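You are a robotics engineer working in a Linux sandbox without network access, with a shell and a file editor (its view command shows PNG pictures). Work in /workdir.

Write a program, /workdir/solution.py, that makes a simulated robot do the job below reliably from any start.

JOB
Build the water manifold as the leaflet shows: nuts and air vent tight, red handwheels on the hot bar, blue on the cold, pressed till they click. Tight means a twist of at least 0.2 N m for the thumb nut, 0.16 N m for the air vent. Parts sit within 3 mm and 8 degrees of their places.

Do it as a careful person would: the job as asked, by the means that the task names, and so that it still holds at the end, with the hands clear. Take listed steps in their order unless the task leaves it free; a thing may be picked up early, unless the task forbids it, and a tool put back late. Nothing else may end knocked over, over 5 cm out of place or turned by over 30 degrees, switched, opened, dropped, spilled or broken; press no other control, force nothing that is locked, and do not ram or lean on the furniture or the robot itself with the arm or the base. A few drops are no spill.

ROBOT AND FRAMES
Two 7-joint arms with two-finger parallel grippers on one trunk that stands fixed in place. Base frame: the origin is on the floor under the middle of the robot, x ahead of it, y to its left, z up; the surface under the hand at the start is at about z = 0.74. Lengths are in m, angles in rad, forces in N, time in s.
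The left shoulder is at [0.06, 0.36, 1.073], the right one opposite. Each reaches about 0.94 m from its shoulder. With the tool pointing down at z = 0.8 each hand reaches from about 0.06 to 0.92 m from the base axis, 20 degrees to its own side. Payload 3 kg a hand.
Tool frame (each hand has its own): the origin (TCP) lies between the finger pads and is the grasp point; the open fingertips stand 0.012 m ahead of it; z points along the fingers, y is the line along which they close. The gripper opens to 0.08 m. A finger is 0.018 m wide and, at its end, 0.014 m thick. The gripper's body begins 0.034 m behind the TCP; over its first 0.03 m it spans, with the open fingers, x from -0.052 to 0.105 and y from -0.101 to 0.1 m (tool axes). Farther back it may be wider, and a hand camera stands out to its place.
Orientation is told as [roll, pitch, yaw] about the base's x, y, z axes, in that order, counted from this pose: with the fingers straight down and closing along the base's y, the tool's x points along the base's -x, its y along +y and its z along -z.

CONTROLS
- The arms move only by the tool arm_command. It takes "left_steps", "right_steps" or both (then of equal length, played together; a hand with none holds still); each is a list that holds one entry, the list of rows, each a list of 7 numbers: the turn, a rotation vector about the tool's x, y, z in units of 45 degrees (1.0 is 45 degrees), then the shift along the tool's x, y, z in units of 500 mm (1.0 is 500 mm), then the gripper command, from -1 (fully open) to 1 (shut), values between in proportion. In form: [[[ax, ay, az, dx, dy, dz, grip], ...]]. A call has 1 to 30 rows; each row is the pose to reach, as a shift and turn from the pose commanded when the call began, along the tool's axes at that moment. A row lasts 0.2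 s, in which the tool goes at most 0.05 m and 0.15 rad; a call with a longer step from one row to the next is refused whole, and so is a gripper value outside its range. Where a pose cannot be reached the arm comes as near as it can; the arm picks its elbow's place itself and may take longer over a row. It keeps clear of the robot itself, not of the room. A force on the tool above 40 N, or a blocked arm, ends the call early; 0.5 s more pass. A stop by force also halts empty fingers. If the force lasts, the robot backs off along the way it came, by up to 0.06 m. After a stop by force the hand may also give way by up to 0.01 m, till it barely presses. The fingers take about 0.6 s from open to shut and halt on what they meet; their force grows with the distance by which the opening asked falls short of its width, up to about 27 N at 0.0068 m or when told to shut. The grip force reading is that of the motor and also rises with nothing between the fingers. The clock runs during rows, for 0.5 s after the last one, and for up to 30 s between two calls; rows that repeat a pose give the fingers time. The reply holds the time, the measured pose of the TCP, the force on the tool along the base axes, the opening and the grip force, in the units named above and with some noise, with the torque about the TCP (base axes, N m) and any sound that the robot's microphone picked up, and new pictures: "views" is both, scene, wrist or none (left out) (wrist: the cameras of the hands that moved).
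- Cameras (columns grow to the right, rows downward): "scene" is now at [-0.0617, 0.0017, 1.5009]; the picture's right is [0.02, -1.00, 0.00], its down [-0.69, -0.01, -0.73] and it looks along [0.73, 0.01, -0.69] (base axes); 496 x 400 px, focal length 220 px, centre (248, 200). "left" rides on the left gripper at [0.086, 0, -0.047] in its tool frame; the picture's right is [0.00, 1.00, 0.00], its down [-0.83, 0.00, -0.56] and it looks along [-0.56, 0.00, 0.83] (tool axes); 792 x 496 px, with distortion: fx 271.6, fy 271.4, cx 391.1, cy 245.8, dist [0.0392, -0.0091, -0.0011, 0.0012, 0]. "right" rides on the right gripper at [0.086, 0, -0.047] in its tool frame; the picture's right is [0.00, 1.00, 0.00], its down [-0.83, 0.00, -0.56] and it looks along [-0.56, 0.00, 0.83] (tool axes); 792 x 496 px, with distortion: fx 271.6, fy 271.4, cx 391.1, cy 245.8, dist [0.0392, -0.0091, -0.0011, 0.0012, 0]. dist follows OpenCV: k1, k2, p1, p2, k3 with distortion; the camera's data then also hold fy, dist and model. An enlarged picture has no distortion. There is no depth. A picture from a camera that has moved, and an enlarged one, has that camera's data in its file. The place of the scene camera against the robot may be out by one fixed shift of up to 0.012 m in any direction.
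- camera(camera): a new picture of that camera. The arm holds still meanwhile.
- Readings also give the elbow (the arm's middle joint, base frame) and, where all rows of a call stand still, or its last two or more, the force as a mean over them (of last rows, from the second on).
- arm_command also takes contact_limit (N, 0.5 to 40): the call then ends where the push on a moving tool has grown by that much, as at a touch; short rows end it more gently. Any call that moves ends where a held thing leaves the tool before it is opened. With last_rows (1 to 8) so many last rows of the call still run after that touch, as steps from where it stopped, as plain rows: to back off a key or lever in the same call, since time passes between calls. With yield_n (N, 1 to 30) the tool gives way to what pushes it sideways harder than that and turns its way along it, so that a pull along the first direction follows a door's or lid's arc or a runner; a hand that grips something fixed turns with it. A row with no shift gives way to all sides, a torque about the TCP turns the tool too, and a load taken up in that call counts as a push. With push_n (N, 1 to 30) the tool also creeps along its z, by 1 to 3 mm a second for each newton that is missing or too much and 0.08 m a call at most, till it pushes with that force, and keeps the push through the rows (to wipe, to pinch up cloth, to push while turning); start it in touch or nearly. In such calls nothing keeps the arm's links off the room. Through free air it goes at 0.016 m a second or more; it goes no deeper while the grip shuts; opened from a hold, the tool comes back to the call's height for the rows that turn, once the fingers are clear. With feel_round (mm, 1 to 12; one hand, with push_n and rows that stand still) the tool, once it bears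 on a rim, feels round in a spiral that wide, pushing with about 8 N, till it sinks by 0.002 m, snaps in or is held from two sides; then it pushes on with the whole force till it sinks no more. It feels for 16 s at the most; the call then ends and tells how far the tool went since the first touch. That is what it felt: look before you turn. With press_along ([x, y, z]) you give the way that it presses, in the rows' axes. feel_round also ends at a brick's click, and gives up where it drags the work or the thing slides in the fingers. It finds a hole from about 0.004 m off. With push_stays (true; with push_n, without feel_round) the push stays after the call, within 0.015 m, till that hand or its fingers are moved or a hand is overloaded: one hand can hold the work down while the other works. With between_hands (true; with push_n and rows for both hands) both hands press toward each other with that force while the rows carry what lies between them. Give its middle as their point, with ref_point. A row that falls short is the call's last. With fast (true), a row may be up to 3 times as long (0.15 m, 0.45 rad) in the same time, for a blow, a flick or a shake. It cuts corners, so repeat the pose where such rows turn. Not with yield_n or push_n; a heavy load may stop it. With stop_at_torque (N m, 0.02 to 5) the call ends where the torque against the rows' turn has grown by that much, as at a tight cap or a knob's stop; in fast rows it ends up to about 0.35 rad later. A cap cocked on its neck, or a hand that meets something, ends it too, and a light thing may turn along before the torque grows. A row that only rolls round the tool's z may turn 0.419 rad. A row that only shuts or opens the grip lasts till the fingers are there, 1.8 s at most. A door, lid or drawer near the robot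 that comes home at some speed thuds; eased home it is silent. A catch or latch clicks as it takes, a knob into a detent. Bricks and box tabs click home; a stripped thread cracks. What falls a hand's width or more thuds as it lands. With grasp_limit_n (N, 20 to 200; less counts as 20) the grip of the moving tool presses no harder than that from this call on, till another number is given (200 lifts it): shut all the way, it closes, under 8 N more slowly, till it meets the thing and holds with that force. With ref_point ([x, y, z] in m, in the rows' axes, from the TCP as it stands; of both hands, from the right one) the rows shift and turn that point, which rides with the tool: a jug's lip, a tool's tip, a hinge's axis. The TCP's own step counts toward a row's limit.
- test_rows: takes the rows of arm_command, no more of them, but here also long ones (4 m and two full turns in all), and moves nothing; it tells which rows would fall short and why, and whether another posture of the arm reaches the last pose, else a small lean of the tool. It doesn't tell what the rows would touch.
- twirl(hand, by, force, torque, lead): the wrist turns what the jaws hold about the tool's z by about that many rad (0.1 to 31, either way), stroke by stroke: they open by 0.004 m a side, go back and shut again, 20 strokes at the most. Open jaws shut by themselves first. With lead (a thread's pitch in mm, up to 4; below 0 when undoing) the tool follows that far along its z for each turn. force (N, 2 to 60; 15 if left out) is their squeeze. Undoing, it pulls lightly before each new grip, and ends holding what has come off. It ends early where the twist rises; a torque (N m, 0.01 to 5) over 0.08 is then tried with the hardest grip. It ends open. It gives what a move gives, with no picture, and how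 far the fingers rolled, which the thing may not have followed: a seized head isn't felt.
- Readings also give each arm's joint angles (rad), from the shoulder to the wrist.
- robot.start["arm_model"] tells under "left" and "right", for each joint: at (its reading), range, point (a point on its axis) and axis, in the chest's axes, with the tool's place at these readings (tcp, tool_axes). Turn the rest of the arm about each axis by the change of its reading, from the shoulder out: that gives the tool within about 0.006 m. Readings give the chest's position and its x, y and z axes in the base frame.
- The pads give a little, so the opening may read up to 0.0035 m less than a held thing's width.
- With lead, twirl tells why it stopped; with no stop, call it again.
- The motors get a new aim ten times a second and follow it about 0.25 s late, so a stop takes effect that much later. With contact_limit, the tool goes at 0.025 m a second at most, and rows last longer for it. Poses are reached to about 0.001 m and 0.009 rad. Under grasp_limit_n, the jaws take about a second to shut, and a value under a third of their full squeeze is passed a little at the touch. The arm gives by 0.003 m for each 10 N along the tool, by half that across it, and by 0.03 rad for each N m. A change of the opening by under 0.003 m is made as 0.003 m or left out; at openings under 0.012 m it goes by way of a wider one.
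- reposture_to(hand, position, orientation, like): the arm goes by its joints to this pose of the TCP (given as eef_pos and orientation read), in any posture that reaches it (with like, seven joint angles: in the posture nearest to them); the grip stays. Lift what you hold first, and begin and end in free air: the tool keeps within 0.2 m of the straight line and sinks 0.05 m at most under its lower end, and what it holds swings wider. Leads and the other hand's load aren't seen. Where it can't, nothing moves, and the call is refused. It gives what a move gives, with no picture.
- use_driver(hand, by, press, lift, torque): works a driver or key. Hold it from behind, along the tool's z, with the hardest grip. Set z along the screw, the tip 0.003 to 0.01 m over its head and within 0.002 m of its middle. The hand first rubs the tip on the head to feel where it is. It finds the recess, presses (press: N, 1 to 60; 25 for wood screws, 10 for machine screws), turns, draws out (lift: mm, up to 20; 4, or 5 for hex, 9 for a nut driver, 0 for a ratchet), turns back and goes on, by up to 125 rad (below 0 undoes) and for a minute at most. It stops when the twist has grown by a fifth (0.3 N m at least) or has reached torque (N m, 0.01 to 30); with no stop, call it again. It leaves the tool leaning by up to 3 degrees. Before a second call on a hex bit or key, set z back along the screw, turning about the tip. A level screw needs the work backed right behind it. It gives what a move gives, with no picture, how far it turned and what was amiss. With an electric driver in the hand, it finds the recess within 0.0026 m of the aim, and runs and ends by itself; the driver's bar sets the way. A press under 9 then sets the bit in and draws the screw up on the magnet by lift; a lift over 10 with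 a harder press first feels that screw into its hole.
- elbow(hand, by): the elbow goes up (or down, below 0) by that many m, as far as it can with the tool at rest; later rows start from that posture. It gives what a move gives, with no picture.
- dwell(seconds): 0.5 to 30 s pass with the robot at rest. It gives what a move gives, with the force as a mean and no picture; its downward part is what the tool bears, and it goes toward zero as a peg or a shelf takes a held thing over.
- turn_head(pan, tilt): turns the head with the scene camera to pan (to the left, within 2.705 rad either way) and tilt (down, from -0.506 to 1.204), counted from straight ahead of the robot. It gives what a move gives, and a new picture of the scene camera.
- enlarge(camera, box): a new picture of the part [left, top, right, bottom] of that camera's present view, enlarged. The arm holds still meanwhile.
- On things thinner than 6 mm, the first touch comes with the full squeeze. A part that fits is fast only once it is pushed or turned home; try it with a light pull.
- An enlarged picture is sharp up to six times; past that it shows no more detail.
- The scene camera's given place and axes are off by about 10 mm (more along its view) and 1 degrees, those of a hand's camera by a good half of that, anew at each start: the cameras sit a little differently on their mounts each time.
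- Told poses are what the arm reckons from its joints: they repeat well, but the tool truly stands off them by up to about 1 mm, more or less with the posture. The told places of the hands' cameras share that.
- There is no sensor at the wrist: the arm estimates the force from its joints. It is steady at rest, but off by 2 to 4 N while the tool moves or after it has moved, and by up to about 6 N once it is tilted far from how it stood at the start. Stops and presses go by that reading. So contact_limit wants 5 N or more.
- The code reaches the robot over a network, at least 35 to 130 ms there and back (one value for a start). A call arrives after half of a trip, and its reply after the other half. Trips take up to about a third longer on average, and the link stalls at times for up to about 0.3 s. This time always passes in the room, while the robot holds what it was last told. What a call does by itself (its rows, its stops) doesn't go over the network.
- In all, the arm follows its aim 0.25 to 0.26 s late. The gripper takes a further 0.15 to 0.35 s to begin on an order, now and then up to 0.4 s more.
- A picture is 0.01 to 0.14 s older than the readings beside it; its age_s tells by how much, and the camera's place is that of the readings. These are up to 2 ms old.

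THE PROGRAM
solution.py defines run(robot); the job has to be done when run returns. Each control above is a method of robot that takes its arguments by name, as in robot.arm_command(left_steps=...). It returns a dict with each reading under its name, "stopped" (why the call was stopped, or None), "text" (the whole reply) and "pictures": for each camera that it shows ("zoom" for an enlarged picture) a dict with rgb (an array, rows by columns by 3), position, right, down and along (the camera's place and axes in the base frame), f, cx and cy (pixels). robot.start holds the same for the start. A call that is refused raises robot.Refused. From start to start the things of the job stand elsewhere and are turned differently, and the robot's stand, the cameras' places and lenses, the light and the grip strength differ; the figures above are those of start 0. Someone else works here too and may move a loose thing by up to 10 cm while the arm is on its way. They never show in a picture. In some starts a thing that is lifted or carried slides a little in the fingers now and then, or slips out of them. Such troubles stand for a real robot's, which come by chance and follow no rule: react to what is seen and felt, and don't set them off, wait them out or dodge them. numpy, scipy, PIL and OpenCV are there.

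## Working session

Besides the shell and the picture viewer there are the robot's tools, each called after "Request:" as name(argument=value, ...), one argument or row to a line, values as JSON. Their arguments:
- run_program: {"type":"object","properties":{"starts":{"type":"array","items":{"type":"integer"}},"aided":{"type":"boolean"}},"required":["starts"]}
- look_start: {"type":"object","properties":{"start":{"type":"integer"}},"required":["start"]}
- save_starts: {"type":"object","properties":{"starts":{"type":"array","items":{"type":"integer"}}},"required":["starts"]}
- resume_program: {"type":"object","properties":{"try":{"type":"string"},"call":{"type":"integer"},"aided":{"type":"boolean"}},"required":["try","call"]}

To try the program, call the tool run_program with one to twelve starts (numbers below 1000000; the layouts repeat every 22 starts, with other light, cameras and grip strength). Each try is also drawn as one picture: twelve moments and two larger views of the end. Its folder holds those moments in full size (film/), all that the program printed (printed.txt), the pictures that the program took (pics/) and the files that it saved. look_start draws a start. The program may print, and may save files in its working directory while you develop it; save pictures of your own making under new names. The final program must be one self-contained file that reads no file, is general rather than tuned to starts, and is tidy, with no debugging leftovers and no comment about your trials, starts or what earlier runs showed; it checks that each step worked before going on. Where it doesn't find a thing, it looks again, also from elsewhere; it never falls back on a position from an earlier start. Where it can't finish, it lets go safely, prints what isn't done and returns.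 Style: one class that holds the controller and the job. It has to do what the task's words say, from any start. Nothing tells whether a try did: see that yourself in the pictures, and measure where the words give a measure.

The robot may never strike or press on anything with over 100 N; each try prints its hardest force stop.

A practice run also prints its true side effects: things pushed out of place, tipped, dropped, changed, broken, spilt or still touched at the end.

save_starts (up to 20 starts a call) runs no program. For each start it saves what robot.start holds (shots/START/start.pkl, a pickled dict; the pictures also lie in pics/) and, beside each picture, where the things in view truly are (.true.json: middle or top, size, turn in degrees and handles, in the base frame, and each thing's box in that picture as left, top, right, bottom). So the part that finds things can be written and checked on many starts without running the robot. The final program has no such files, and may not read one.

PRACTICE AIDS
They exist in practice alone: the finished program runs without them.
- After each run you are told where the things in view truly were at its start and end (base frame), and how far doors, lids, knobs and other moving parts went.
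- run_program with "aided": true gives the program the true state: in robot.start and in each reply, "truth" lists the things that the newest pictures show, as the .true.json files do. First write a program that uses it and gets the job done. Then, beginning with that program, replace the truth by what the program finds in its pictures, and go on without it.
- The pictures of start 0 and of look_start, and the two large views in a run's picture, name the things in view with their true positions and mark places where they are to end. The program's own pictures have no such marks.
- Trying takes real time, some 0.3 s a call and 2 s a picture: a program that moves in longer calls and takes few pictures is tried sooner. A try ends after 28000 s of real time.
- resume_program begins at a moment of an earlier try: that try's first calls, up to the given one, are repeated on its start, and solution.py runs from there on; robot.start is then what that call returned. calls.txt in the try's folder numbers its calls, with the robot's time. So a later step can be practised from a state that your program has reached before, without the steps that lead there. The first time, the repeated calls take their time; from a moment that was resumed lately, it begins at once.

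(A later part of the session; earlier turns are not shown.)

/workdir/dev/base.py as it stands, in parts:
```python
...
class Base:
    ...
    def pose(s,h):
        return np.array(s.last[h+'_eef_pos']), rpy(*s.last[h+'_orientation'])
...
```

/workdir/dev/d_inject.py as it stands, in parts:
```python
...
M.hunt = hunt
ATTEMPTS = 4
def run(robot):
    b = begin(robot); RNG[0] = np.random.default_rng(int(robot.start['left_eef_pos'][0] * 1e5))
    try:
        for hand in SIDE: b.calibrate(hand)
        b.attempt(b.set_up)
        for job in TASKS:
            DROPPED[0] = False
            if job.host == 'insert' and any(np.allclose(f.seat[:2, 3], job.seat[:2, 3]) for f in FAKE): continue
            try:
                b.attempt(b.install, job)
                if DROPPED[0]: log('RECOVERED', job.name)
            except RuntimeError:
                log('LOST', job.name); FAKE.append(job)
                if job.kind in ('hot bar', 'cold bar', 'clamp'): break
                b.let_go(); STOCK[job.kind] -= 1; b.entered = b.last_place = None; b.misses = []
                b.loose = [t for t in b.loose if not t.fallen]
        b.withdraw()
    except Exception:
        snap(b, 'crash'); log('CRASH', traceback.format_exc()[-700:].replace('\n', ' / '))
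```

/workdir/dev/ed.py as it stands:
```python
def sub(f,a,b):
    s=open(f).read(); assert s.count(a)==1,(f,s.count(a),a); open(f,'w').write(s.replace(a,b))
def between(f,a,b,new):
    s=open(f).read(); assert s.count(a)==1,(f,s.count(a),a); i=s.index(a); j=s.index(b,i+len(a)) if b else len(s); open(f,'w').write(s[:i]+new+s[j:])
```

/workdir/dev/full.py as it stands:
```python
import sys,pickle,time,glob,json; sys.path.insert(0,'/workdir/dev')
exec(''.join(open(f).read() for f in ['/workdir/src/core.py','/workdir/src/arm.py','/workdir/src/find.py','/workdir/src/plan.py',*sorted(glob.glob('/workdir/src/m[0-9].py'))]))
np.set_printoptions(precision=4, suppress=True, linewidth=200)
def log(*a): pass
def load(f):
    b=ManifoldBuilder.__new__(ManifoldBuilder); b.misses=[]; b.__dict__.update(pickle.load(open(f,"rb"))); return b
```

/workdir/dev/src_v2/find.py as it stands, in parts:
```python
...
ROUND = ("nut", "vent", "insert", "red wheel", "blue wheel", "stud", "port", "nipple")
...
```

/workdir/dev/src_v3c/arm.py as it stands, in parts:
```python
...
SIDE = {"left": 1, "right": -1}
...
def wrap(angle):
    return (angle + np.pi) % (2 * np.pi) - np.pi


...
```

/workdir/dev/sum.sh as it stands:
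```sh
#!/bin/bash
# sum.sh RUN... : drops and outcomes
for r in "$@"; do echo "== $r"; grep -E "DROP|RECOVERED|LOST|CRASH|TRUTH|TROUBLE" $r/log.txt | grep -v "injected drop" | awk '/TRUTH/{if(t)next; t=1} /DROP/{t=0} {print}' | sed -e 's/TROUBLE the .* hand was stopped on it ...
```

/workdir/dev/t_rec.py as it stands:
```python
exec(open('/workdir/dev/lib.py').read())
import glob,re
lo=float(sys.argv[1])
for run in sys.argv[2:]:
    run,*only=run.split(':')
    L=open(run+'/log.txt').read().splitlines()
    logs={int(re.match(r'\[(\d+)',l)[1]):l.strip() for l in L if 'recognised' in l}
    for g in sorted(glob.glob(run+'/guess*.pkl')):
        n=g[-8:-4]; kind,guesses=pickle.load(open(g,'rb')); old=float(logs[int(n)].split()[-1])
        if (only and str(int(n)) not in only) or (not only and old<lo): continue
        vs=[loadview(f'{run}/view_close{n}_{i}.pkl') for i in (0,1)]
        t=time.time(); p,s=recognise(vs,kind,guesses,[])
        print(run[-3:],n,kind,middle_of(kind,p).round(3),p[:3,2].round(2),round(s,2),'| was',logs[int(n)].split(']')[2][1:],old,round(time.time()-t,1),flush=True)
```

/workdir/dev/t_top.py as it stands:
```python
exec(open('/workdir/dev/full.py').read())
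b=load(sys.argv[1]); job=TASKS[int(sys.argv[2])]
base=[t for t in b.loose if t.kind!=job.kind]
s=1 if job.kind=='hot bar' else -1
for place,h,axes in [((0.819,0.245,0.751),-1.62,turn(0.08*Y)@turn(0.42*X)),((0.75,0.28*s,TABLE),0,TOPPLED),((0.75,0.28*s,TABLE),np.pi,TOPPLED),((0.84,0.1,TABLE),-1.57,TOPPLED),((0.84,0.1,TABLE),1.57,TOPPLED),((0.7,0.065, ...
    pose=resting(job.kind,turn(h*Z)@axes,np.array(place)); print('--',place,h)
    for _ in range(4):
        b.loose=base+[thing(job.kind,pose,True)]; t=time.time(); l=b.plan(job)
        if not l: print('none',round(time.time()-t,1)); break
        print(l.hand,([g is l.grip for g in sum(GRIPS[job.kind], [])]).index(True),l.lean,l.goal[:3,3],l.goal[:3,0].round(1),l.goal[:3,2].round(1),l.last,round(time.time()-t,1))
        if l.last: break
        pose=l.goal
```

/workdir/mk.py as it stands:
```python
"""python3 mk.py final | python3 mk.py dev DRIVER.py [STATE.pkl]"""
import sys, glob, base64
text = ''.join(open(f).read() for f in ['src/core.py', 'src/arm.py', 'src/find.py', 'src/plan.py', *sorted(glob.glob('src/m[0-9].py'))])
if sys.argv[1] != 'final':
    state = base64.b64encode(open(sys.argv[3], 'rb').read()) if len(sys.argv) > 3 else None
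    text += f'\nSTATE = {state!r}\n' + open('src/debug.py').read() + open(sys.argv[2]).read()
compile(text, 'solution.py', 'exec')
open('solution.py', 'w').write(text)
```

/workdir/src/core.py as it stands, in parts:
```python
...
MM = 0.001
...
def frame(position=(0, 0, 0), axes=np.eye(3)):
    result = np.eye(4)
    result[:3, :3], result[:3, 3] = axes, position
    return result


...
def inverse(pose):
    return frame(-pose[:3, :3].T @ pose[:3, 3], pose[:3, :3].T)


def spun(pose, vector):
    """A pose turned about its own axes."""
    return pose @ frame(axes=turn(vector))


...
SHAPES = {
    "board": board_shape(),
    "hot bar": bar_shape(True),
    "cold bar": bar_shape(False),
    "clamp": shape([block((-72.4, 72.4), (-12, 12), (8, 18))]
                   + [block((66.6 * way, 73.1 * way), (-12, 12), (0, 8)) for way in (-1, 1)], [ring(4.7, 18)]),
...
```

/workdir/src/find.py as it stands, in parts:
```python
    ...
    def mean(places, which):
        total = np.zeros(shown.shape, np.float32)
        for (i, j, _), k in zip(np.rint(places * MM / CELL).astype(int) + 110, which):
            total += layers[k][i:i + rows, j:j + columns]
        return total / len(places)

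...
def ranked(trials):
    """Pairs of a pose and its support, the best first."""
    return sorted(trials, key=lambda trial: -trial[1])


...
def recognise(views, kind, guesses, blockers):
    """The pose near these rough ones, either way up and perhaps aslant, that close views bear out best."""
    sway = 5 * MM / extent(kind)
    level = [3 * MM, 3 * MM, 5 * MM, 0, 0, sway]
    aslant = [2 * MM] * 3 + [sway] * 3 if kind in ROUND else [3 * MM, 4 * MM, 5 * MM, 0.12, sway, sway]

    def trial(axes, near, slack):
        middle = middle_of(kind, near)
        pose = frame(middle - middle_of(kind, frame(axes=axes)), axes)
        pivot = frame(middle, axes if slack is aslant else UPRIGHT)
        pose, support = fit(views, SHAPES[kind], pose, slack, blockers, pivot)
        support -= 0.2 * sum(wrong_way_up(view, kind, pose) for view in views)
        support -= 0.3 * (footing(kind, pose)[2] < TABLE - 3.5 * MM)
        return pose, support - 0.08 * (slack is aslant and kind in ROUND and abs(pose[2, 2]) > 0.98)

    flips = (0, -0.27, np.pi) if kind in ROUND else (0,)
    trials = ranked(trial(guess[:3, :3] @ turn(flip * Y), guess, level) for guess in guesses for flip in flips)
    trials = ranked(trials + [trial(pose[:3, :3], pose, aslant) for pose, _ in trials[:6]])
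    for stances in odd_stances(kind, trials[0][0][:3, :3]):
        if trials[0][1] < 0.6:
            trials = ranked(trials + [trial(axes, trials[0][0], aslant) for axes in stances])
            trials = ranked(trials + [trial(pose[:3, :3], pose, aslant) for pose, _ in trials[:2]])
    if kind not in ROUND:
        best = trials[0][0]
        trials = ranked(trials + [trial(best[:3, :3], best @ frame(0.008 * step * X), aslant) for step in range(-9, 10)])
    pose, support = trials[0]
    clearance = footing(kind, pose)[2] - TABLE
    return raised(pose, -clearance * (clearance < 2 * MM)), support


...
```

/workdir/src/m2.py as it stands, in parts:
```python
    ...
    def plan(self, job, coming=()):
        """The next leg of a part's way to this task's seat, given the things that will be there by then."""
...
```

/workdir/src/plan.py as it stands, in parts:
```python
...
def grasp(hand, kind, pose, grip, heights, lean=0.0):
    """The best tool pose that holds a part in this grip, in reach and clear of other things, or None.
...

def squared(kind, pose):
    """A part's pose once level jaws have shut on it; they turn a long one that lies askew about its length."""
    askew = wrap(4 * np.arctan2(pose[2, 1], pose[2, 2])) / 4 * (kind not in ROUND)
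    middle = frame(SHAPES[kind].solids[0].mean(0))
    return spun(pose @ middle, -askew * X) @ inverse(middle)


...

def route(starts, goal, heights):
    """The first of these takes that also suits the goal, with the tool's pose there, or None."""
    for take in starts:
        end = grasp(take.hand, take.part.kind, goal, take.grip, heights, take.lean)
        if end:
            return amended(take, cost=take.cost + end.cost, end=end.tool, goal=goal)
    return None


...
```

View /workdir/v/a.png

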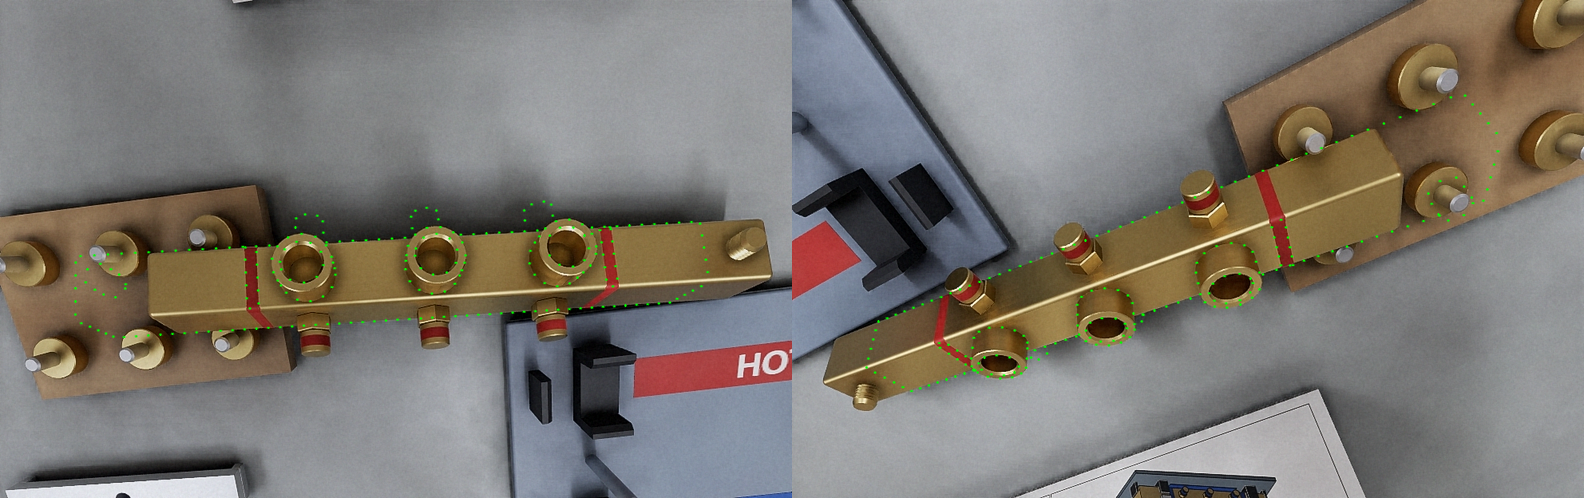

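```bash
cd /workdir; cat > /tmp/e.py <<'E'
exec(open('dev/ed.py').read())
f='src/find.py'
sub(f,'''        best = trials[0][0]
        trials = ranked(trials + [trial(best[:3, :3], best @ frame(0.008 * step * X), aslant) for step in range(-9, 10)])
''','''        shifted = [spun(trials[0][0], end * Z) @ frame(0.008 * step * X) for end in (0, np.pi) for step in range(-9, 10)]
        trials = ranked(trials + [trial(pose[:3, :3], pose, aslant) for pose in shifted])
''')
sub(f,'''[spun(trials[0][0], end * Z) @ frame(0.008 * step * X) for end in (0, np.pi) for step in range(-9, 10)]''','''[spun(trials[0][0], end * Z) @ frame(step * MM * X) for end in (0, np.pi) for step in range(-72, 73, 8)]''')
sub(f,'''        shifted = [spun(trials[0][0], end * Z) @ frame(step * MM * X) for end in (0, np.pi) for step in range(-72, 73, 8)]
''','''        shifted = [spun(trials[0][0], end * Z) @ frame(0.008 * step * X)
                   for end in (0, np.pi) for step in range(-9, 10)]
''')
f='src/plan.py'
between(f,'def squared(kind, pose):','def route(','''def squared(part):
    """The poses into which the jaws may turn a part as they shut: a long one that has fallen rolls about its length."""
    if part.kind in ROUND or not part.fallen:
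        return [part.pose]
    askew, middle = wrap(4 * np.arctan2(*part.pose[2, 1:3])) / 4, frame(SHAPES[part.kind].solids[0].mean(0))
    return [spun(part.pose @ middle, (angle - askew) * X) @ inverse(middle) for angle in (0, 0.25, -0.25)]


def takes(part, ways, heights):
    """The hands and grips with which a part can be taken up, the best first."""
    hands = sorted(SIDE, key=lambda hand: -SIDE[hand] * part.pose[1, 3])
    for (rank, grip), hand in itertools.product(enumerate(ways), hands):
        start = next(filter(None, (grasp(hand, part.kind, pose, grip, heights) for pose in squared(part))), None)
        if start and not any(np.allclose(grip.pose, failed.pose, atol=MM) for failed in part.failed_grips):
            yield SimpleNamespace(part=part, hand=hand, grip=grip, start=start.tool, lean=0.0,
                                  cost=start.cost + 0.2 * rank)


''')
E
python3 /tmp/e.py; cat dev/ed.py; grep -n "^def route" src/plan.py; export OMP_NUM_THREADS=1; python3 dev/t_top.py runs/028_start2/state_0056_hot_bar.pkl 0 | tail -14;  python3 dev/t_rec.py 0.5 runs/028_start2:94
```

```text
def sub(f,a,b):
    s=open(f).read(); assert s.count(a)==1,(f,s.count(a),a); open(f,'w').write(s.replace(a,b))
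def between(f,a,b,new):
    s=open(f).read(); assert s.count(a)==1,(f,s.count(a),a); i=s.index(a); j=s.index(b,i+len(a)) if b else len(s); open(f,'w').write(s[:i]+new+s[j:])
135:def route(starts, goal, heights):
144:def routes_to_table(starts, heights, lying=False):
left 1 0.0 [0.7548 0.0655 0.764 ] [ 0. -1.  0.] [0. 0. 1.] True 0.0
-- (0.75, 0.28, 0.74) 3.141592653589793
left 12 0 [0.7925 0.335  0.7559] [-1.  0.  0.] [-0. -1.  0.] False 0.4
left 18 0.3 [0.7605 0.3025 0.74  ] [-1.  0.  0.] [0. 0. 1.] False 0.1
left 1 0.0 [0.7548 0.0655 0.764 ] [ 0. -1.  0.] [0. 0. 1.] True 0.0
-- (0.84, 0.1, 0.74) -1.57
none 0.0
-- (0.84, 0.1, 0.74) 1.57
left 18 0.3 [0.6955 0.3055 0.74  ] [1. 0. 0.] [0. 0. 1.] False 0.4
left 1 0.0 [0.7548 0.0655 0.764 ] [ 0. -1.  0.] [0. 0. 1.] True 0.0
-- (0.7, 0.065, 0.752) -1.57
left 13 0 [0.7925 0.335  0.7559] [-1.  0.  0.] [-0. -1.  0.] False 0.8
left 18 0.3 [0.7605 0.3025 0.74  ] [-1.  0.  0.] [0. 0. 1.] False 0.1
left 1 0.0 [0.7548 0.0655 0.764 ] [ 0. -1.  0.] [0. 0. 1.] True 0.0
rt2 0094 hot bar [0.819 0.245 0.774] [ 0.4  -0.08  0.91] 0.86 | was [0. 0. 1. 0.24 10.7
```

```bash
cd /workdir; sed -e "s/^PROB = .*/PROB = {'hot bar': 1, 'cold bar': 1, 'clamp': 1}/" -e "s/for job in TASKS:/for job in TASKS[:3]:/" -e "s/^ATTEMPTS = 4/ATTEMPTS = 3/" dev/d_inject.py > dev/d_inj_bars.py; python3 mk.py dev dev/d_inj_bars.py
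```

```text
(no output)
```

Request:
run_program(
  starts=[2,14],
  aided=true,
)

```text
start 2: the program ran to its end; ended at 454 s after 196 calls; force stops 0; side effects: none; picture: runs/029_start2/film.png
truly, at the start (base frame, m): manifold mounting board middle [0.794, 0.047, 0.782], turned -89.0 degrees; hot manifold bar middle [0.769, 0.282, 0.763], turned 6.0 degrees; valve insert middle [0.804, 0.47, 0.763], turned -91.0 degrees; valve insert middle [0.803, 0.42, 0.763], turned -91.0 degrees; valve insert middle [0.803, 0.37, 0.763], turned -91.0 degrees; cold manifold bar middle [0.821, -0.182, 0.763], turned -2.0 degrees; valve insert middle [0.854, 0.47, 0.763], turned -91.0 degrees; valve insert middle [0.853, 0.42, 0.763], turned -91.0 degrees; valve insert middle [0.853, 0.37, 0.763], turned -91.0 degrees; clamp bar middle [0.71, 0.465, 0.749], turned -2.0 degrees; clamp bar middle [0.632, 0.457, 0.749], turned 9.0 degrees; red handwheel middle [0.813, -0.264, 0.748], turned -98.0 degrees; red handwheel middle [0.759, -0.331, 0.748], turned -92.0 degrees; red handwheel middle [0.876, -0.265, 0.748], turned -101.0 degrees; blue handwheel middle [0.754, -0.249, 0.748], turned -75.0 degrees; blue handwheel middle [0.829, -0.328, 0.748], turned -78.0 degrees
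truly, at the end (base frame, m): 
Trouble: injected drop.
Trouble: injected drop.
Trouble: injected drop.

start 14: the program ran to its end; ended at 426 s after 186 calls; force stops 0; side effects: manifold cold on the floor; picture: runs/029_start14/film.png
truly, at the start (base frame, m): manifold mounting board middle [0.746, 0.057, 0.782], turned -80.0 degrees; hot manifold bar middle [0.739, 0.293, 0.763], turned -4.0 degrees; valve insert middle [0.783, 0.483, 0.763], turned -87.0 degrees; valve insert middle [0.785, 0.433, 0.763], turned -87.0 degrees; valve insert middle [0.787, 0.383, 0.763], turned -87.0 degrees; cold manifold bar middle [0.761, -0.175, 0.763], turned 2.0 degrees; valve insert middle [0.833, 0.485, 0.763], turned -87.0 degrees; valve insert middle [0.835, 0.435, 0.763], turned -87.0 degrees; valve insert middle [0.837, 0.385, 0.763], turned -87.0 degrees; clamp bar middle [0.714, 0.428, 0.749], turned 2.0 degrees; clamp bar middle [0.654, 0.419, 0.749], turned -6.0 degrees; red handwheel middle [0.838, -0.248, 0.748], turned -82.0 degrees; red handwheel middle [0.698, -0.361, 0.748], turned -67.0 degrees; red handwheel middle [0.912, -0.332, 0.748], turned -108.0 degrees; blue handwheel middle [0.757, -0.258, 0.748], turned -111.0 degrees; blue handwheel middle [0.802, -0.321, 0.748], turned -79.0 degrees
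truly, at the end (base frame, m): manifold mounting board middle [0.703, 0.05, 0.782], turned -89.0 degrees; hot manifold bar middle [0.744, 0.051, 0.787], turned -89.0 degrees; valve insert middle [0.783, 0.483, 0.763], turned -87.0 degrees; valve insert middle [0.785, 0.433, 0.763], turned -87.0 degrees; valve insert middle [0.786, 0.384, 0.763], turned -94.0 degrees; cold manifold bar middle [0.252, -0.107, 0.062], turned 19.0 degrees; valve insert middle [0.833, 0.485, 0.763], turned -88.0 degrees; valve insert middle [0.835, 0.435, 0.763], turned -88.0 degrees; valve insert middle [0.838, 0.385, 0.763], turned -88.0 degrees; clamp bar middle [0.714, 0.428, 0.749], turned 2.0 degrees; clamp bar middle [0.657, 0.425, 0.749], turned -5.0 degrees; red handwheel middle [0.838, -0.248, 0.748], turned -82.0 degrees; red handwheel middle [0.698, -0.361, 0.748], turned -67.0 degrees; red handwheel middle [0.912, -0.332, 0.748], turned -108.0 degrees; blue handwheel middle [0.757, -0.258, 0.748], turned -111.0 degrees; blue handwheel middle [0.802, -0.321, 0.748], turned -79.0 degrees
Trouble: injected drop.
Trouble: injected drop.
Trouble: no cold bar is to be seen.
Trouble: no cold bar is to be seen.
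```

```bash
cd /workdir; dev/sum.sh runs/029_*
```

```text
== runs/029_start14

[88] DROP hot bar 17 31 at [-113.  106.   76.] | [97] TRUTH [([-151.0, 100.0, 31.0], -88.0, 3)] | [128] RECOVERED hot bar
[142] DROP cold bar 10 22 at [101. -67.  78.] | [148] TRUTH [([164.0, -455.0, -678.0], 17.0, 77)] | [165] TROUBLE no cold bar is to be seen | [186] LOST cold bar
== runs/029_start2

[73] DROP hot bar 17 32 at [-133.  110.   79.] | [82] TRUTH [([-174.0, 120.0, 41.0], -90.0, 23)] | [107] RECOVERED hot bar
[122] DROP cold bar 16 30 at [ 166. -101.   76.] | [128] TRUTH [([193.0, -135.0, 23.0], -94.0, 0)] | [150] RECOVERED cold bar
[164] DROP clamp 8 24 at [-270.  -31.   46.] | [172] TRUTH [] | [195] RECOVERED left clamp
```

Request:
run_program(
  starts=[0,1,3,4,5,6,7,8,9,10],
  aided=true,
)

```text
start 0: the program ran to its end; ended at 359 s after 143 calls; force stops 0; side effects: none; picture: runs/030_start0/film.png
truly, at the start (base frame, m): manifold mounting board middle [0.727, 0.059, 0.782], turned -87.0 degrees; hot manifold bar middle [0.748, 0.29, 0.763], turned -2.0 degrees; valve insert middle [0.788, 0.486, 0.763], turned -60.0 degrees; valve insert middle [0.813, 0.443, 0.763], turned -60.0 degrees; valve insert middle [0.838, 0.4, 0.763], turned -60.0 degrees; cold manifold bar middle [0.756, -0.173, 0.763], turned 2.0 degrees; valve insert middle [0.832, 0.511, 0.763], turned -60.0 degrees; valve insert middle [0.857, 0.468, 0.763], turned -60.0 degrees; valve insert middle [0.882, 0.425, 0.763], turned -60.0 degrees; clamp bar middle [0.716, 0.425, 0.749], turned 4.0 degrees; clamp bar middle [0.632, 0.439, 0.749], turned 3.0 degrees; red handwheel middle [0.905, -0.268, 0.748], turned -106.0 degrees; red handwheel middle [0.749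, -0.308, 0.748], turned -79.0 degrees; red handwheel middle [0.845, -0.399, 0.748], turned -104.0 degrees; blue handwheel middle [0.773, -0.247, 0.748], turned -90.0 degrees; blue handwheel middle [0.819, -0.33, 0.748], turned -80.0 degrees
truly, at the end (base frame, m): manifold mounting board middle [0.703, 0.056, 0.782], turned -89.0 degrees; hot manifold bar middle [0.82, 0.21, 0.765], turned -60.0 degrees; valve insert middle [0.788, 0.486, 0.763], turned -60.0 degrees; valve insert middle [0.813, 0.443, 0.763], turned -60.0 degrees; valve insert middle [0.838, 0.4, 0.763], turned -60.0 degrees; cold manifold bar middle [0.808, -0.168, 0.763], turned 0.0 degrees; valve insert middle [0.832, 0.511, 0.763], turned -60.0 degrees; valve insert middle [0.857, 0.468, 0.763], turned -60.0 degrees; valve insert middle [0.882, 0.425, 0.763], turned -60.0 degrees; clamp bar middle [0.716, 0.425, 0.749], turned 4.0 degrees; clamp bar middle [0.632, 0.439, 0.749], turned 3.0 degrees; red handwheel middle [0.905, -0.268, 0.748], turned -106.0 degrees; red handwheel middle [0.749, -0.308, 0.748], turned -79.0 degrees; red handwheel middle [0.845, -0.399, 0.748], turned -104.0 degrees; blue handwheel middle [0.773, -0.247, 0.748], turned -90.0 degrees; blue handwheel middle [0.819, -0.33, 0.748], turned -80.0 degrees
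Trouble: the hot bar is not where it was.
Trouble: injected drop.
Trouble: the left hand was stopped on its way (stopped in row 5 (left hand): the held thing left the tool; the commanded pose is now the measured one).

start 1: the program ran to its end; ended at 268 s after 113 calls; force stops 0; side effects: none; picture: runs/030_start1/film.png
truly, at the start (base frame, m): manifold mounting board middle [0.779, 0.039, 0.782], turned -87.0 degrees; hot manifold bar middle [0.747, 0.268, 0.763], turned 2.0 degrees; valve insert middle [0.839, 0.49, 0.763], turned -116.0 degrees; valve insert middle [0.817, 0.445, 0.763], turned -116.0 degrees; valve insert middle [0.795, 0.4, 0.763], turned -116.0 degrees; cold manifold bar middle [0.759, -0.182, 0.763], turned 2.0 degrees; valve insert middle [0.884, 0.468, 0.763], turned -116.0 degrees; valve insert middle [0.862, 0.423, 0.763], turned -116.0 degrees; valve insert middle [0.84, 0.378, 0.763], turned -116.0 degrees; clamp bar middle [0.723, 0.46, 0.749], turned -9.0 degrees; clamp bar middle [0.633, 0.39, 0.749], turned 26.0 degrees; red handwheel middle [0.843, -0.253, 0.748], turned -93.0 degrees; red handwheel middle [0.704, -0.25, 0.748], turned -116.0 degrees; red handwheel middle [0.869, -0.403, 0.748], turned -85.0 degrees; blue handwheel middle [0.767, -0.259, 0.748], turned -80.0 degrees; blue handwheel middle [0.851, -0.326, 0.748], turned -88.0 degrees
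truly, at the end (base frame, m): manifold mounting board middle [0.655, 0.038, 0.782], turned -89.0 degrees; hot manifold bar middle [0.839, 0.094, 0.765], turned -89.0 degrees; valve insert middle [0.839, 0.49, 0.763], turned -116.0 degrees; valve insert middle [0.817, 0.445, 0.763], turned -116.0 degrees; valve insert middle [0.795, 0.4, 0.763], turned -116.0 degrees; cold manifold bar middle [0.849, -0.192, 0.763], turned 1.0 degrees; valve insert middle [0.884, 0.468, 0.763], turned -116.0 degrees; valve insert middle [0.862, 0.423, 0.763], turned -116.0 degrees; valve insert middle [0.84, 0.378, 0.763], turned -116.0 degrees; clamp bar middle [0.723, 0.46, 0.749], turned -9.0 degrees; clamp bar middle [0.633, 0.39, 0.749], turned 26.0 degrees; red handwheel middle [0.843, -0.253, 0.748], turned -93.0 degrees; red handwheel middle [0.704, -0.25, 0.748], turned -116.0 degrees; red handwheel middle [0.869, -0.403, 0.748], turned -85.0 degrees; blue handwheel middle [0.767, -0.259, 0.748], turned -80.0 degrees; blue handwheel middle [0.851, -0.326, 0.748], turned -88.0 degrees
Trouble: the cold bar is not where it was.
Trouble: injected drop.
Trouble: no hand can bring the hot bar to its place.

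start 3: the program ran to its end; ended at 127 s after 67 calls; force stops 0; side effects: none; picture: runs/030_start3/film.png
truly, at the start (base frame, m): manifold mounting board middle [0.799, 0.05, 0.782], turned -80.0 degrees; hot manifold bar middle [0.791, 0.282, 0.763], turned 3.0 degrees; valve insert middle [0.815, 0.489, 0.763], turned -105.0 degrees; valve insert middle [0.803, 0.441, 0.763], turned -105.0 degrees; valve insert middle [0.79, 0.392, 0.763], turned -105.0 degrees; cold manifold bar middle [0.742, -0.182, 0.763], turned -1.0 degrees; valve insert middle [0.863, 0.477, 0.763], turned -105.0 degrees; valve insert middle [0.851, 0.428, 0.763], turned -105.0 degrees; valve insert middle [0.838, 0.38, 0.763], turned -105.0 degrees; clamp bar middle [0.708, 0.408, 0.749], turned -2.0 degrees; clamp bar middle [0.62, 0.459, 0.749], turned -10.0 degrees; red handwheel middle [0.848, -0.256, 0.748], turned -56.0 degrees; red handwheel middle [0.764, -0.32, 0.748], turned -122.0 degrees; red handwheel middle [0.91, -0.31, 0.748], turned -62.0 degrees; blue handwheel middle [0.775, -0.255, 0.748], turned -79.0 degrees; blue handwheel middle [0.853, -0.337, 0.748], turned -81.0 degrees
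truly, at the end (base frame, m): manifold mounting board middle [0.705, 0.042, 0.782], turned -88.0 degrees; hot manifold bar middle [0.791, 0.282, 0.763], turned 3.0 degrees; valve insert middle [0.815, 0.489, 0.763], turned -105.0 degrees; valve insert middle [0.803, 0.441, 0.763], turned -105.0 degrees; valve insert middle [0.79, 0.392, 0.763], turned -105.0 degrees; cold manifold bar middle [0.742, -0.182, 0.763], turned -1.0 degrees; valve insert middle [0.863, 0.477, 0.763], turned -105.0 degrees; valve insert middle [0.851, 0.428, 0.763], turned -105.0 degrees; valve insert middle [0.838, 0.38, 0.763], turned -105.0 degrees; clamp bar middle [0.708, 0.408, 0.749], turned -2.0 degrees; clamp bar middle [0.62, 0.459, 0.749], turned -10.0 degrees; red handwheel middle [0.848, -0.256, 0.748], turned -56.0 degrees; red handwheel middle [0.764, -0.32, 0.748], turned -122.0 degrees; red handwheel middle [0.91, -0.31, 0.748], turned -62.0 degrees; blue handwheel middle [0.775, -0.255, 0.748], turned -79.0 degrees; blue handwheel middle [0.853, -0.337, 0.748], turned -81.0 degrees
Trouble: no hand can bring the cold bar to its place.
Trouble: no hand can bring the cold bar to its place.
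Trouble: no hand can bring the cold bar to its place.

start 4: the program ran to its end; ended at 604 s after 164 calls; force stops 0; side effects: none; picture: runs/030_start4/film.png
truly, at the start (base frame, m): manifold mounting board middle [0.739, 0.052, 0.782], turned -90.0 degrees; hot manifold bar middle [0.79, 0.282, 0.763], turned -2.0 degrees; valve insert middle [0.822, 0.523, 0.763], turned -113.0 degrees; valve insert middle [0.803, 0.477, 0.763], turned -113.0 degrees; valve insert middle [0.783, 0.431, 0.763], turned -113.0 degrees; cold manifold bar middle [0.822, -0.176, 0.763], turned 4.0 degrees; valve insert middle [0.868, 0.504, 0.763], turned -113.0 degrees; valve insert middle [0.849, 0.458, 0.763], turned -113.0 degrees; valve insert middle [0.829, 0.412, 0.763], turned -113.0 degrees; clamp bar middle [0.711, 0.402, 0.749], turned 8.0 degrees; clamp bar middle [0.593, 0.421, 0.749], turned 2.0 degrees; red handwheel middle [0.938, -0.255, 0.748], turned -104.0 degrees; red handwheel middle [0.673, -0.291, 0.748], turned -98.0 degrees; red handwheel middle [0.899, -0.404, 0.748], turned -98.0 degrees; blue handwheel middle [0.776, -0.25, 0.748], turned -104.0 degrees; blue handwheel middle [0.85, -0.342, 0.748], turned -123.0 degrees
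truly, at the end (base frame, m): manifold mounting board middle [0.704, 0.052, 0.782], turned -89.0 degrees; hot manifold bar middle [0.805, 0.278, 0.765], turned -62.0 degrees; valve insert middle [0.822, 0.524, 0.763], turned -113.0 degrees; valve insert middle [0.803, 0.477, 0.763], turned -113.0 degrees; valve insert middle [0.783, 0.431, 0.763], turned -113.0 degrees; cold manifold bar middle [0.822, -0.176, 0.763], turned 4.0 degrees; valve insert middle [0.869, 0.504, 0.763], turned -113.0 degrees; valve insert middle [0.849, 0.458, 0.763], turned -113.0 degrees; valve insert middle [0.83, 0.412, 0.763], turned -113.0 degrees; clamp bar middle [0.702, 0.399, 0.749], turned 6.0 degrees; clamp bar middle [0.593, 0.421, 0.749], turned 2.0 degrees; red handwheel middle [0.938, -0.255, 0.748], turned -104.0 degrees; red handwheel middle [0.673, -0.291, 0.748], turned -98.0 degrees; red handwheel middle [0.899, -0.404, 0.748], turned -98.0 degrees; blue handwheel middle [0.776, -0.25, 0.748], turned -104.0 degrees; blue handwheel middle [0.85, -0.342, 0.748], turned -123.0 degrees
Trouble: injected drop.
Trouble: the hot bar is not between the fingers.
Trouble: the hot bar is not between the fingers.

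start 5: the program ran to its end; ended at 944 s after 246 calls; force stops 0; side effects: none; picture: runs/030_start5/film.png
truly, at the start (base frame, m): manifold mounting board middle [0.72, 0.061, 0.782], turned -87.0 degrees; hot manifold bar middle [0.772, 0.297, 0.763], turned 2.0 degrees; valve insert middle [0.84, 0.5, 0.763], turned -117.0 degrees; valve insert middle [0.817, 0.455, 0.763], turned -117.0 degrees; valve insert middle [0.794, 0.411, 0.763], turned -117.0 degrees; cold manifold bar middle [0.73, -0.167, 0.763], turned -4.0 degrees; valve insert middle [0.884, 0.477, 0.763], turned -117.0 degrees; valve insert middle [0.861, 0.432, 0.763], turned -117.0 degrees; valve insert middle [0.838, 0.388, 0.763], turned -117.0 degrees; clamp bar middle [0.711, 0.422, 0.749], turned 4.0 degrees; clamp bar middle [0.65, 0.443, 0.749], turned -1.0 degrees; red handwheel middle [0.918, -0.276, 0.748], turned -62.0 degrees; red handwheel middle [0.718, -0.311, 0.748], turned -66.0 degrees; red handwheel middle [0.908, -0.343, 0.748], turned -109.0 degrees; blue handwheel middle [0.787, -0.24, 0.748], turned -91.0 degrees; blue handwheel middle [0.845, -0.312, 0.748], turned -83.0 degrees
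truly, at the end (base frame, m): manifold mounting board middle [0.704, 0.06, 0.782], turned -89.0 degrees; hot manifold bar middle [0.745, 0.061, 0.787], turned -89.0 degrees; valve insert middle [0.84, 0.499, 0.763], turned -118.0 degrees; valve insert middle [0.817, 0.455, 0.763], turned -118.0 degrees; valve insert middle [0.794, 0.411, 0.763], turned -118.0 degrees; cold manifold bar middle [0.621, -0.07, 0.788], turned -19.0 degrees; valve insert middle [0.884, 0.476, 0.763], turned -118.0 degrees; valve insert middle [0.861, 0.432, 0.763], turned -118.0 degrees; valve insert middle [0.838, 0.388, 0.763], turned -118.0 degrees; clamp bar middle [0.711, 0.422, 0.749], turned 4.0 degrees; clamp bar middle [0.65, 0.443, 0.749], turned -1.0 degrees; red handwheel middle [0.918, -0.276, 0.748], turned -62.0 degrees; red handwheel middle [0.718, -0.311, 0.748], turned -66.0 degrees; red handwheel middle [0.908, -0.343, 0.748], turned -109.0 degrees; blue handwheel middle [0.787, -0.24, 0.748], turned -91.0 degrees; blue handwheel middle [0.845, -0.312, 0.748], turned -83.0 degrees
Trouble: injected drop.
Trouble: injected drop.
Trouble: no cold bar is to be seen.
Trouble: no cold bar is to be seen.

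start 6: the program ran to its end; ended at 167 s after 88 calls; force stops 0; side effects: none; picture: runs/030_start6/film.png
truly, at the start (base frame, m): manifold mounting board middle [0.757, 0.048, 0.782], turned -95.0 degrees; hot manifold bar middle [0.735, 0.296, 0.763], turned 3.0 degrees; valve insert middle [0.826, 0.485, 0.763], turned -79.0 degrees; valve insert middle [0.835, 0.436, 0.763], turned -79.0 degrees; valve insert middle [0.845, 0.387, 0.763], turned -79.0 degrees; cold manifold bar middle [0.729, -0.19, 0.763], turned -1.0 degrees; valve insert middle [0.875, 0.494, 0.763], turned -79.0 degrees; valve insert middle [0.884, 0.445, 0.763], turned -79.0 degrees; valve insert middle [0.894, 0.396, 0.763], turned -79.0 degrees; clamp bar middle [0.755, 0.472, 0.749], turned -11.0 degrees; clamp bar middle [0.621, 0.426, 0.749], turned -3.0 degrees; red handwheel middle [0.832, -0.258, 0.748], turned -98.0 degrees; red handwheel middle [0.772, -0.315, 0.748], turned -77.0 degrees; red handwheel middle [0.828, -0.403, 0.748], turned -75.0 degrees; blue handwheel middle [0.766, -0.262, 0.748], turned -92.0 degrees; blue handwheel middle [0.92, -0.295, 0.748], turned -107.0 degrees
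truly, at the end (base frame, m): manifold mounting board middle [0.704, 0.052, 0.782], turned -90.0 degrees; hot manifold bar middle [0.735, 0.296, 0.763], turned 3.0 degrees; valve insert middle [0.826, 0.485, 0.763], turned -79.0 degrees; valve insert middle [0.835, 0.436, 0.763], turned -79.0 degrees; valve insert middle [0.845, 0.387, 0.763], turned -79.0 degrees; cold manifold bar middle [0.792, -0.185, 0.763], turned -1.0 degrees; valve insert middle [0.875, 0.494, 0.763], turned -79.0 degrees; valve insert middle [0.884, 0.445, 0.763], turned -79.0 degrees; valve insert middle [0.894, 0.396, 0.763], turned -79.0 degrees; clamp bar middle [0.755, 0.472, 0.749], turned -11.0 degrees; clamp bar middle [0.621, 0.426, 0.749], turned -3.0 degrees; red handwheel middle [0.832, -0.258, 0.748], turned -98.0 degrees; red handwheel middle [0.772, -0.315, 0.748], turned -77.0 degrees; red handwheel middle [0.828, -0.403, 0.748], turned -75.0 degrees; blue handwheel middle [0.766, -0.262, 0.748], turned -92.0 degrees; blue handwheel middle [0.92, -0.295, 0.748], turned -107.0 degrees
Trouble: no hand can bring the hot bar to its place.
Trouble: no hand can bring the hot bar to its place.
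Trouble: no hand can bring the hot bar to its place.

start 7: the program ran to its end; ended at 368 s after 169 calls; force stops 0; side effects: none; picture: runs/030_start7/film.png
truly, at the start (base frame, m): manifold mounting board middle [0.793, 0.041, 0.782], turned -91.0 degrees; hot manifold bar middle [0.827, 0.28, 0.763], turned -4.0 degrees; valve insert middle [0.78, 0.467, 0.763], turned -73.0 degrees; valve insert middle [0.794, 0.419, 0.763], turned -73.0 degrees; valve insert middle [0.808, 0.372, 0.763], turned -73.0 degrees; cold manifold bar middle [0.739, -0.181, 0.763], turned 2.0 degrees; valve insert middle [0.828, 0.482, 0.763], turned -73.0 degrees; valve insert middle [0.842, 0.434, 0.763], turned -73.0 degrees; valve insert middle [0.856, 0.386, 0.763], turned -73.0 degrees; clamp bar middle [0.72, 0.42, 0.749], turned 0.0 degrees; clamp bar middle [0.65, 0.459, 0.749], turned 7.0 degrees; red handwheel middle [0.884, -0.286, 0.748], turned -98.0 degrees; red handwheel middle [0.734, -0.308, 0.748], turned -93.0 degrees; red handwheel middle [0.818, -0.395, 0.748], turned -75.0 degrees; blue handwheel middle [0.81, -0.261, 0.748], turned -84.0 degrees; blue handwheel middle [0.886, -0.344, 0.748], turned -96.0 degrees
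truly, at the end (base frame, m): manifold mounting board middle [0.705, 0.041, 0.782], turned -89.0 degrees; hot manifold bar middle [0.761, 0.248, 0.763], turned 1.0 degrees; valve insert middle [0.78, 0.467, 0.763], turned -73.0 degrees; valve insert middle [0.794, 0.419, 0.763], turned -73.0 degrees; valve insert middle [0.808, 0.372, 0.763], turned -73.0 degrees; cold manifold bar middle [0.71, -0.186, 0.763], turned -1.0 degrees; valve insert middle [0.828, 0.482, 0.763], turned -73.0 degrees; valve insert middle [0.842, 0.434, 0.763], turned -73.0 degrees; valve insert middle [0.856, 0.386, 0.763], turned -73.0 degrees; clamp bar middle [0.72, 0.42, 0.749], turned 0.0 degrees; clamp bar middle [0.65, 0.459, 0.749], turned 7.0 degrees; red handwheel middle [0.884, -0.286, 0.748], turned -98.0 degrees; red handwheel middle [0.734, -0.308, 0.748], turned -93.0 degrees; red handwheel middle [0.818, -0.395, 0.748], turned -75.0 degrees; blue handwheel middle [0.81, -0.261, 0.748], turned -84.0 degrees; blue handwheel middle [0.886, -0.344, 0.748], turned -96.0 degrees
Trouble: injected drop.
Trouble: the hot bar does not go in.
Trouble: the hot bar is not seen between the fingers.

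start 8: the program ran to its end; ended at 389 s after 162 calls; force stops 0; side effects: manifold cold on the floor; picture: runs/030_start8/film.png
truly, at the start (base frame, m): manifold mounting board middle [0.77, 0.06, 0.782], turned -93.0 degrees; hot manifold bar middle [0.778, 0.302, 0.763], turned -1.0 degrees; valve insert middle [0.802, 0.486, 0.763], turned -78.0 degrees; valve insert middle [0.812, 0.438, 0.763], turned -78.0 degrees; valve insert middle [0.823, 0.389, 0.763], turned -78.0 degrees; cold manifold bar middle [0.811, -0.181, 0.763], turned -1.0 degrees; valve insert middle [0.851, 0.497, 0.763], turned -78.0 degrees; valve insert middle [0.861, 0.448, 0.763], turned -78.0 degrees; valve insert middle [0.872, 0.399, 0.763], turned -78.0 degrees; clamp bar middle [0.71, 0.431, 0.749], turned -4.0 degrees; clamp bar middle [0.607, 0.436, 0.749], turned -11.0 degrees; red handwheel middle [0.88, -0.247, 0.748], turned -64.0 degrees; red handwheel middle [0.758, -0.32, 0.748], turned -81.0 degrees; red handwheel middle [0.818, -0.412, 0.748], turned -98.0 degrees; blue handwheel middle [0.758, -0.249, 0.748], turned -68.0 degrees; blue handwheel middle [0.911, -0.338, 0.748], turned -103.0 degrees
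truly, at the end (base frame, m): manifold mounting board middle [0.704, 0.063, 0.782], turned -90.0 degrees; hot manifold bar middle [0.744, 0.063, 0.787], turned -90.0 degrees; valve insert middle [0.802, 0.486, 0.763], turned -78.0 degrees; valve insert middle [0.812, 0.438, 0.763], turned -78.0 degrees; valve insert middle [0.823, 0.389, 0.763], turned -78.0 degrees; cold manifold bar middle [0.32, 0.133, 0.025], turned 159.0 degrees; valve insert middle [0.851, 0.497, 0.763], turned -78.0 degrees; valve insert middle [0.861, 0.448, 0.763], turned -78.0 degrees; valve insert middle [0.872, 0.399, 0.763], turned -78.0 degrees; clamp bar middle [0.71, 0.431, 0.749], turned -4.0 degrees; clamp bar middle [0.607, 0.436, 0.749], turned -11.0 degrees; red handwheel middle [0.88, -0.247, 0.748], turned -64.0 degrees; red handwheel middle [0.758, -0.32, 0.748], turned -81.0 degrees; red handwheel middle [0.818, -0.412, 0.748], turned -98.0 degrees; blue handwheel middle [0.758, -0.249, 0.748], turned -68.0 degrees; blue handwheel middle [0.911, -0.338, 0.748], turned -103.0 degrees
Trouble: injected drop.
Trouble: injected drop.
Trouble: no cold bar is to be seen.
Trouble: no cold bar is to be seen.

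start 9: the program ran to its end; ended at 700 s after 289 calls; force stops 1, the hardest at 40 N; side effects: none; picture: runs/030_start9/film.png
truly, at the start (base frame, m): manifold mounting board middle [0.76, 0.047, 0.782], turned -99.0 degrees; hot manifold bar middle [0.758, 0.285, 0.763], turned 3.0 degrees; valve insert middle [0.812, 0.515, 0.763], turned -87.0 degrees; valve insert middle [0.815, 0.465, 0.763], turned -87.0 degrees; valve insert middle [0.817, 0.415, 0.763], turned -87.0 degrees; cold manifold bar middle [0.752, -0.184, 0.763], turned 2.0 degrees; valve insert middle [0.862, 0.518, 0.763], turned -87.0 degrees; valve insert middle [0.865, 0.468, 0.763], turned -87.0 degrees; valve insert middle [0.867, 0.418, 0.763], turned -87.0 degrees; clamp bar middle [0.718, 0.43, 0.749], turned -9.0 degrees; clamp bar middle [0.608, 0.451, 0.749], turned -12.0 degrees; red handwheel middle [0.819, -0.258, 0.748], turned -108.0 degrees; red handwheel middle [0.743, -0.326, 0.748], turned -91.0 degrees; red handwheel middle [0.911, -0.412, 0.748], turned -61.0 degrees; blue handwheel middle [0.743, -0.252, 0.748], turned -89.0 degrees; blue handwheel middle [0.897, -0.318, 0.748], turned -86.0 degrees
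truly, at the end (base frame, m): manifold mounting board middle [0.703, 0.054, 0.782], turned -90.0 degrees; hot manifold bar middle [0.743, 0.054, 0.787], turned -90.0 degrees; valve insert middle [0.812, 0.515, 0.763], turned -87.0 degrees; valve insert middle [0.815, 0.465, 0.763], turned -87.0 degrees; valve insert middle [0.817, 0.415, 0.763], turned -87.0 degrees; cold manifold bar middle [0.644, 0.054, 0.787], turned -90.0 degrees; valve insert middle [0.862, 0.518, 0.763], turned -87.0 degrees; valve insert middle [0.865, 0.468, 0.763], turned -87.0 degrees; valve insert middle [0.867, 0.418, 0.763], turned -87.0 degrees; clamp bar middle [0.718, 0.43, 0.749], turned -9.0 degrees; clamp bar middle [0.704, 0.175, 0.797], turned 90.0 degrees; red handwheel middle [0.819, -0.258, 0.748], turned -108.0 degrees; red handwheel middle [0.743, -0.326, 0.748], turned -91.0 degrees; red handwheel middle [0.911, -0.412, 0.748], turned -61.0 degrees; blue handwheel middle [0.743, -0.252, 0.748], turned -89.0 degrees; blue handwheel middle [0.897, -0.318, 0.748], turned -86.0 degrees
Trouble: the right hand was stopped on its way (stopped in row 5 (right hand): the force on the tool passed its limit at 40 N (the readings are from after the stop); the commanded pose is now the measured one).
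Trouble: injected drop.
Trouble: injected drop.
Trouble: the right hand was stopped on its way (stopped in row 4 (right hand): the held thing left the tool; the commanded pose is now the measured one).
Trouble: injected drop.

start 10: the program ran to its end; ended at 491 s after 207 calls; force stops 0; side effects: none; picture: runs/030_start10/film.png
truly, at the start (base frame, m): manifold mounting board middle [0.709, 0.054, 0.782], turned -81.0 degrees; hot manifold bar middle [0.759, 0.288, 0.763], turned 2.0 degrees; valve insert middle [0.805, 0.466, 0.763], turned -74.0 degrees; valve insert middle [0.819, 0.418, 0.763], turned -74.0 degrees; valve insert middle [0.833, 0.37, 0.763], turned -74.0 degrees; cold manifold bar middle [0.788, -0.185, 0.763], turned -2.0 degrees; valve insert middle [0.853, 0.48, 0.763], turned -74.0 degrees; valve insert middle [0.867, 0.432, 0.763], turned -74.0 degrees; valve insert middle [0.881, 0.384, 0.763], turned -74.0 degrees; clamp bar middle [0.709, 0.434, 0.749], turned 1.0 degrees; clamp bar middle [0.634, 0.451, 0.749], turned 6.0 degrees; red handwheel middle [0.892, -0.279, 0.748], turned -80.0 degrees; red handwheel middle [0.78, -0.314, 0.748], turned -89.0 degrees; red handwheel middle [0.935, -0.377, 0.748], turned -73.0 degrees; blue handwheel middle [0.698, -0.254, 0.748], turned -83.0 degrees; blue handwheel middle [0.841, -0.252, 0.748], turned -92.0 degrees
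truly, at the end (base frame, m): manifold mounting board middle [0.697, 0.051, 0.782], turned -84.0 degrees; hot manifold bar middle [0.738, 0.055, 0.787], turned -84.0 degrees; valve insert middle [0.828, 0.467, 0.763], turned -72.0 degrees; valve insert middle [0.843, 0.419, 0.763], turned -73.0 degrees; valve insert middle [0.858, 0.372, 0.763], turned -73.0 degrees; cold manifold bar middle [0.585, -0.087, 0.763], turned -81.0 degrees; valve insert middle [0.876, 0.482, 0.763], turned -72.0 degrees; valve insert middle [0.89, 0.434, 0.763], turned -72.0 degrees; valve insert middle [0.905, 0.387, 0.763], turned -73.0 degrees; clamp bar middle [0.789, 0.469, 0.749], turned 17.0 degrees; clamp bar middle [0.636, 0.461, 0.749], turned 11.0 degrees; red handwheel middle [0.892, -0.279, 0.748], turned -80.0 degrees; red handwheel middle [0.78, -0.314, 0.748], turned -89.0 degrees; red handwheel middle [0.935, -0.377, 0.748], turned -73.0 degrees; blue handwheel middle [0.698, -0.254, 0.748], turned -83.0 degrees; blue handwheel middle [0.841, -0.252, 0.748], turned -92.0 degrees
Trouble: injected drop.
Trouble: the left hand was stopped on its way (stopped in row 17 (left hand): the held thing left the tool; the commanded pose is now the measured one).
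Trouble: injected drop.
Trouble: the cold bar is not between the fingers.
Trouble: the cold bar is not between the fingers.
```

```bash
cd /workdir; dev/sum.sh runs/030_*
```

```text
== runs/030_start0
 | [82] TROUBLE the hot bar is not where it was | [93] TRUTH [([-229.0, 123.0, 23.0], 2.0, 0)]
[115] DROP hot bar 10 23 at [-82.  99.  76.] | [124] TRUTH [([-133.0, 118.0, 25.0], -61.0, 4)] | [139] STOP: the held thing left the tool; the commanded pose is now the measured one) | [139] LOST hot bar
== runs/030_start1
 | [62] TROUBLE the cold bar is not where it was | [68] TRUTH [([249.0, 141.0, 23.0], 1.0, 0)]
[88] DROP hot bar 24 32 at [-5. 76. 76.] | [95] TRUTH [([249.0, 142.0, 23.0], 1.0, 0)] | [112] TROUBLE no hand can bring the hot bar to its place | [112] LOST hot bar
== runs/030_start10

[88] DROP hot bar 16 31 at [-133.  110.   68.] | [98] TRUTH [([-167.0, 107.0, 26.0], -86.0, 6)] | [112] STOP: the held thing left the tool; the commanded pose is now the measured one) | [150] RECOVERED hot bar
[165] DROP cold bar 18 30 at [113. -99.  76.] | [171] TRUTH [([143.0, -126.0, 23.0], -81.0, 0)] | [184] TROUBLE the cold bar is not between the fingers | [204] LOST cold bar
== runs/030_start3
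 | [58] TROUBLE no hand can bring the cold bar to its place | [66] LOST hot bar
== runs/030_start4

[72] DROP hot bar 10 31 at [-197.  114.   79.] | [82] TRUTH [([-207.0, 106.0, 33.0], -61.0, 35)] | [95] TROUBLE the hot bar is not between the fingers | [161] LOST hot bar
== runs/030_start5

[88] DROP hot bar 18 32 at [-114.  106.   76.] | [97] TRUTH [([-144.0, 109.0, 31.0], -89.0, 3)] | [119] RECOVERED hot bar
[133] DROP cold bar 7 23 at [146. -40.  79.] | [139] TRUTH [([145.0, -85.0, 48.0], -19.0, 35)] | [182] TROUBLE no cold bar is to be seen | [246] LOST cold bar
== runs/030_start6
 | [75] TROUBLE no hand can bring the hot bar to its place | [87] LOST hot bar
== runs/030_start7

[88] DROP hot bar 17 22 at [20. 50. 72.] | [97] TRUTH [([10.0, 49.0, 70.0], -90.0, 8)] | [122] TROUBLE the hot bar does not go in | [161] TROUBLE the hot bar is not seen between the fingers | [161] LOST hot bar
== runs/030_start8

[73] DROP hot bar 18 31 at [-95. 103.  76.] | [82] TRUTH [([-151.0, 105.0, 37.0], -86.0, 6)] | [107] RECOVERED hot bar
[122] DROP cold bar 18 30 at [129. -88.  75.] | [128] TRUTH [([-55.0, -384.0, -715.0], 159.0, 90)] | [143] TROUBLE no cold bar is to be seen | [162] LOST cold bar
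== runs/030_start9
 | [61] STOP: the force on the tool passed its limit at 40 N (the readings are from after the stop); the commande | [67] TRUTH [([222.0, -3.0, 23.0], 1.0, 0)]
[87] DROP hot bar 18 32 at [-114.  106.   76.] | [94] TRUTH [([223.0, -4.0, 23.0], 1.0, 0)] | [158] RECOVERED hot bar
[173] DROP cold bar 18 23 at [ 21. -50.  73.] | [179] TRUTH [([23.0, -60.0, 63.0], -92.0, 12)] | [195] STOP: the held thing left the tool; the commanded pose is now the measured one) | [223] RECOVERED cold bar
[238] DROP clamp 13 22 at [-160.    0.  108.] | [246] TRUTH [([-194.0, -16.0, 9.0], -73.0, 0)] | [288] RECOVERED left clamp
```

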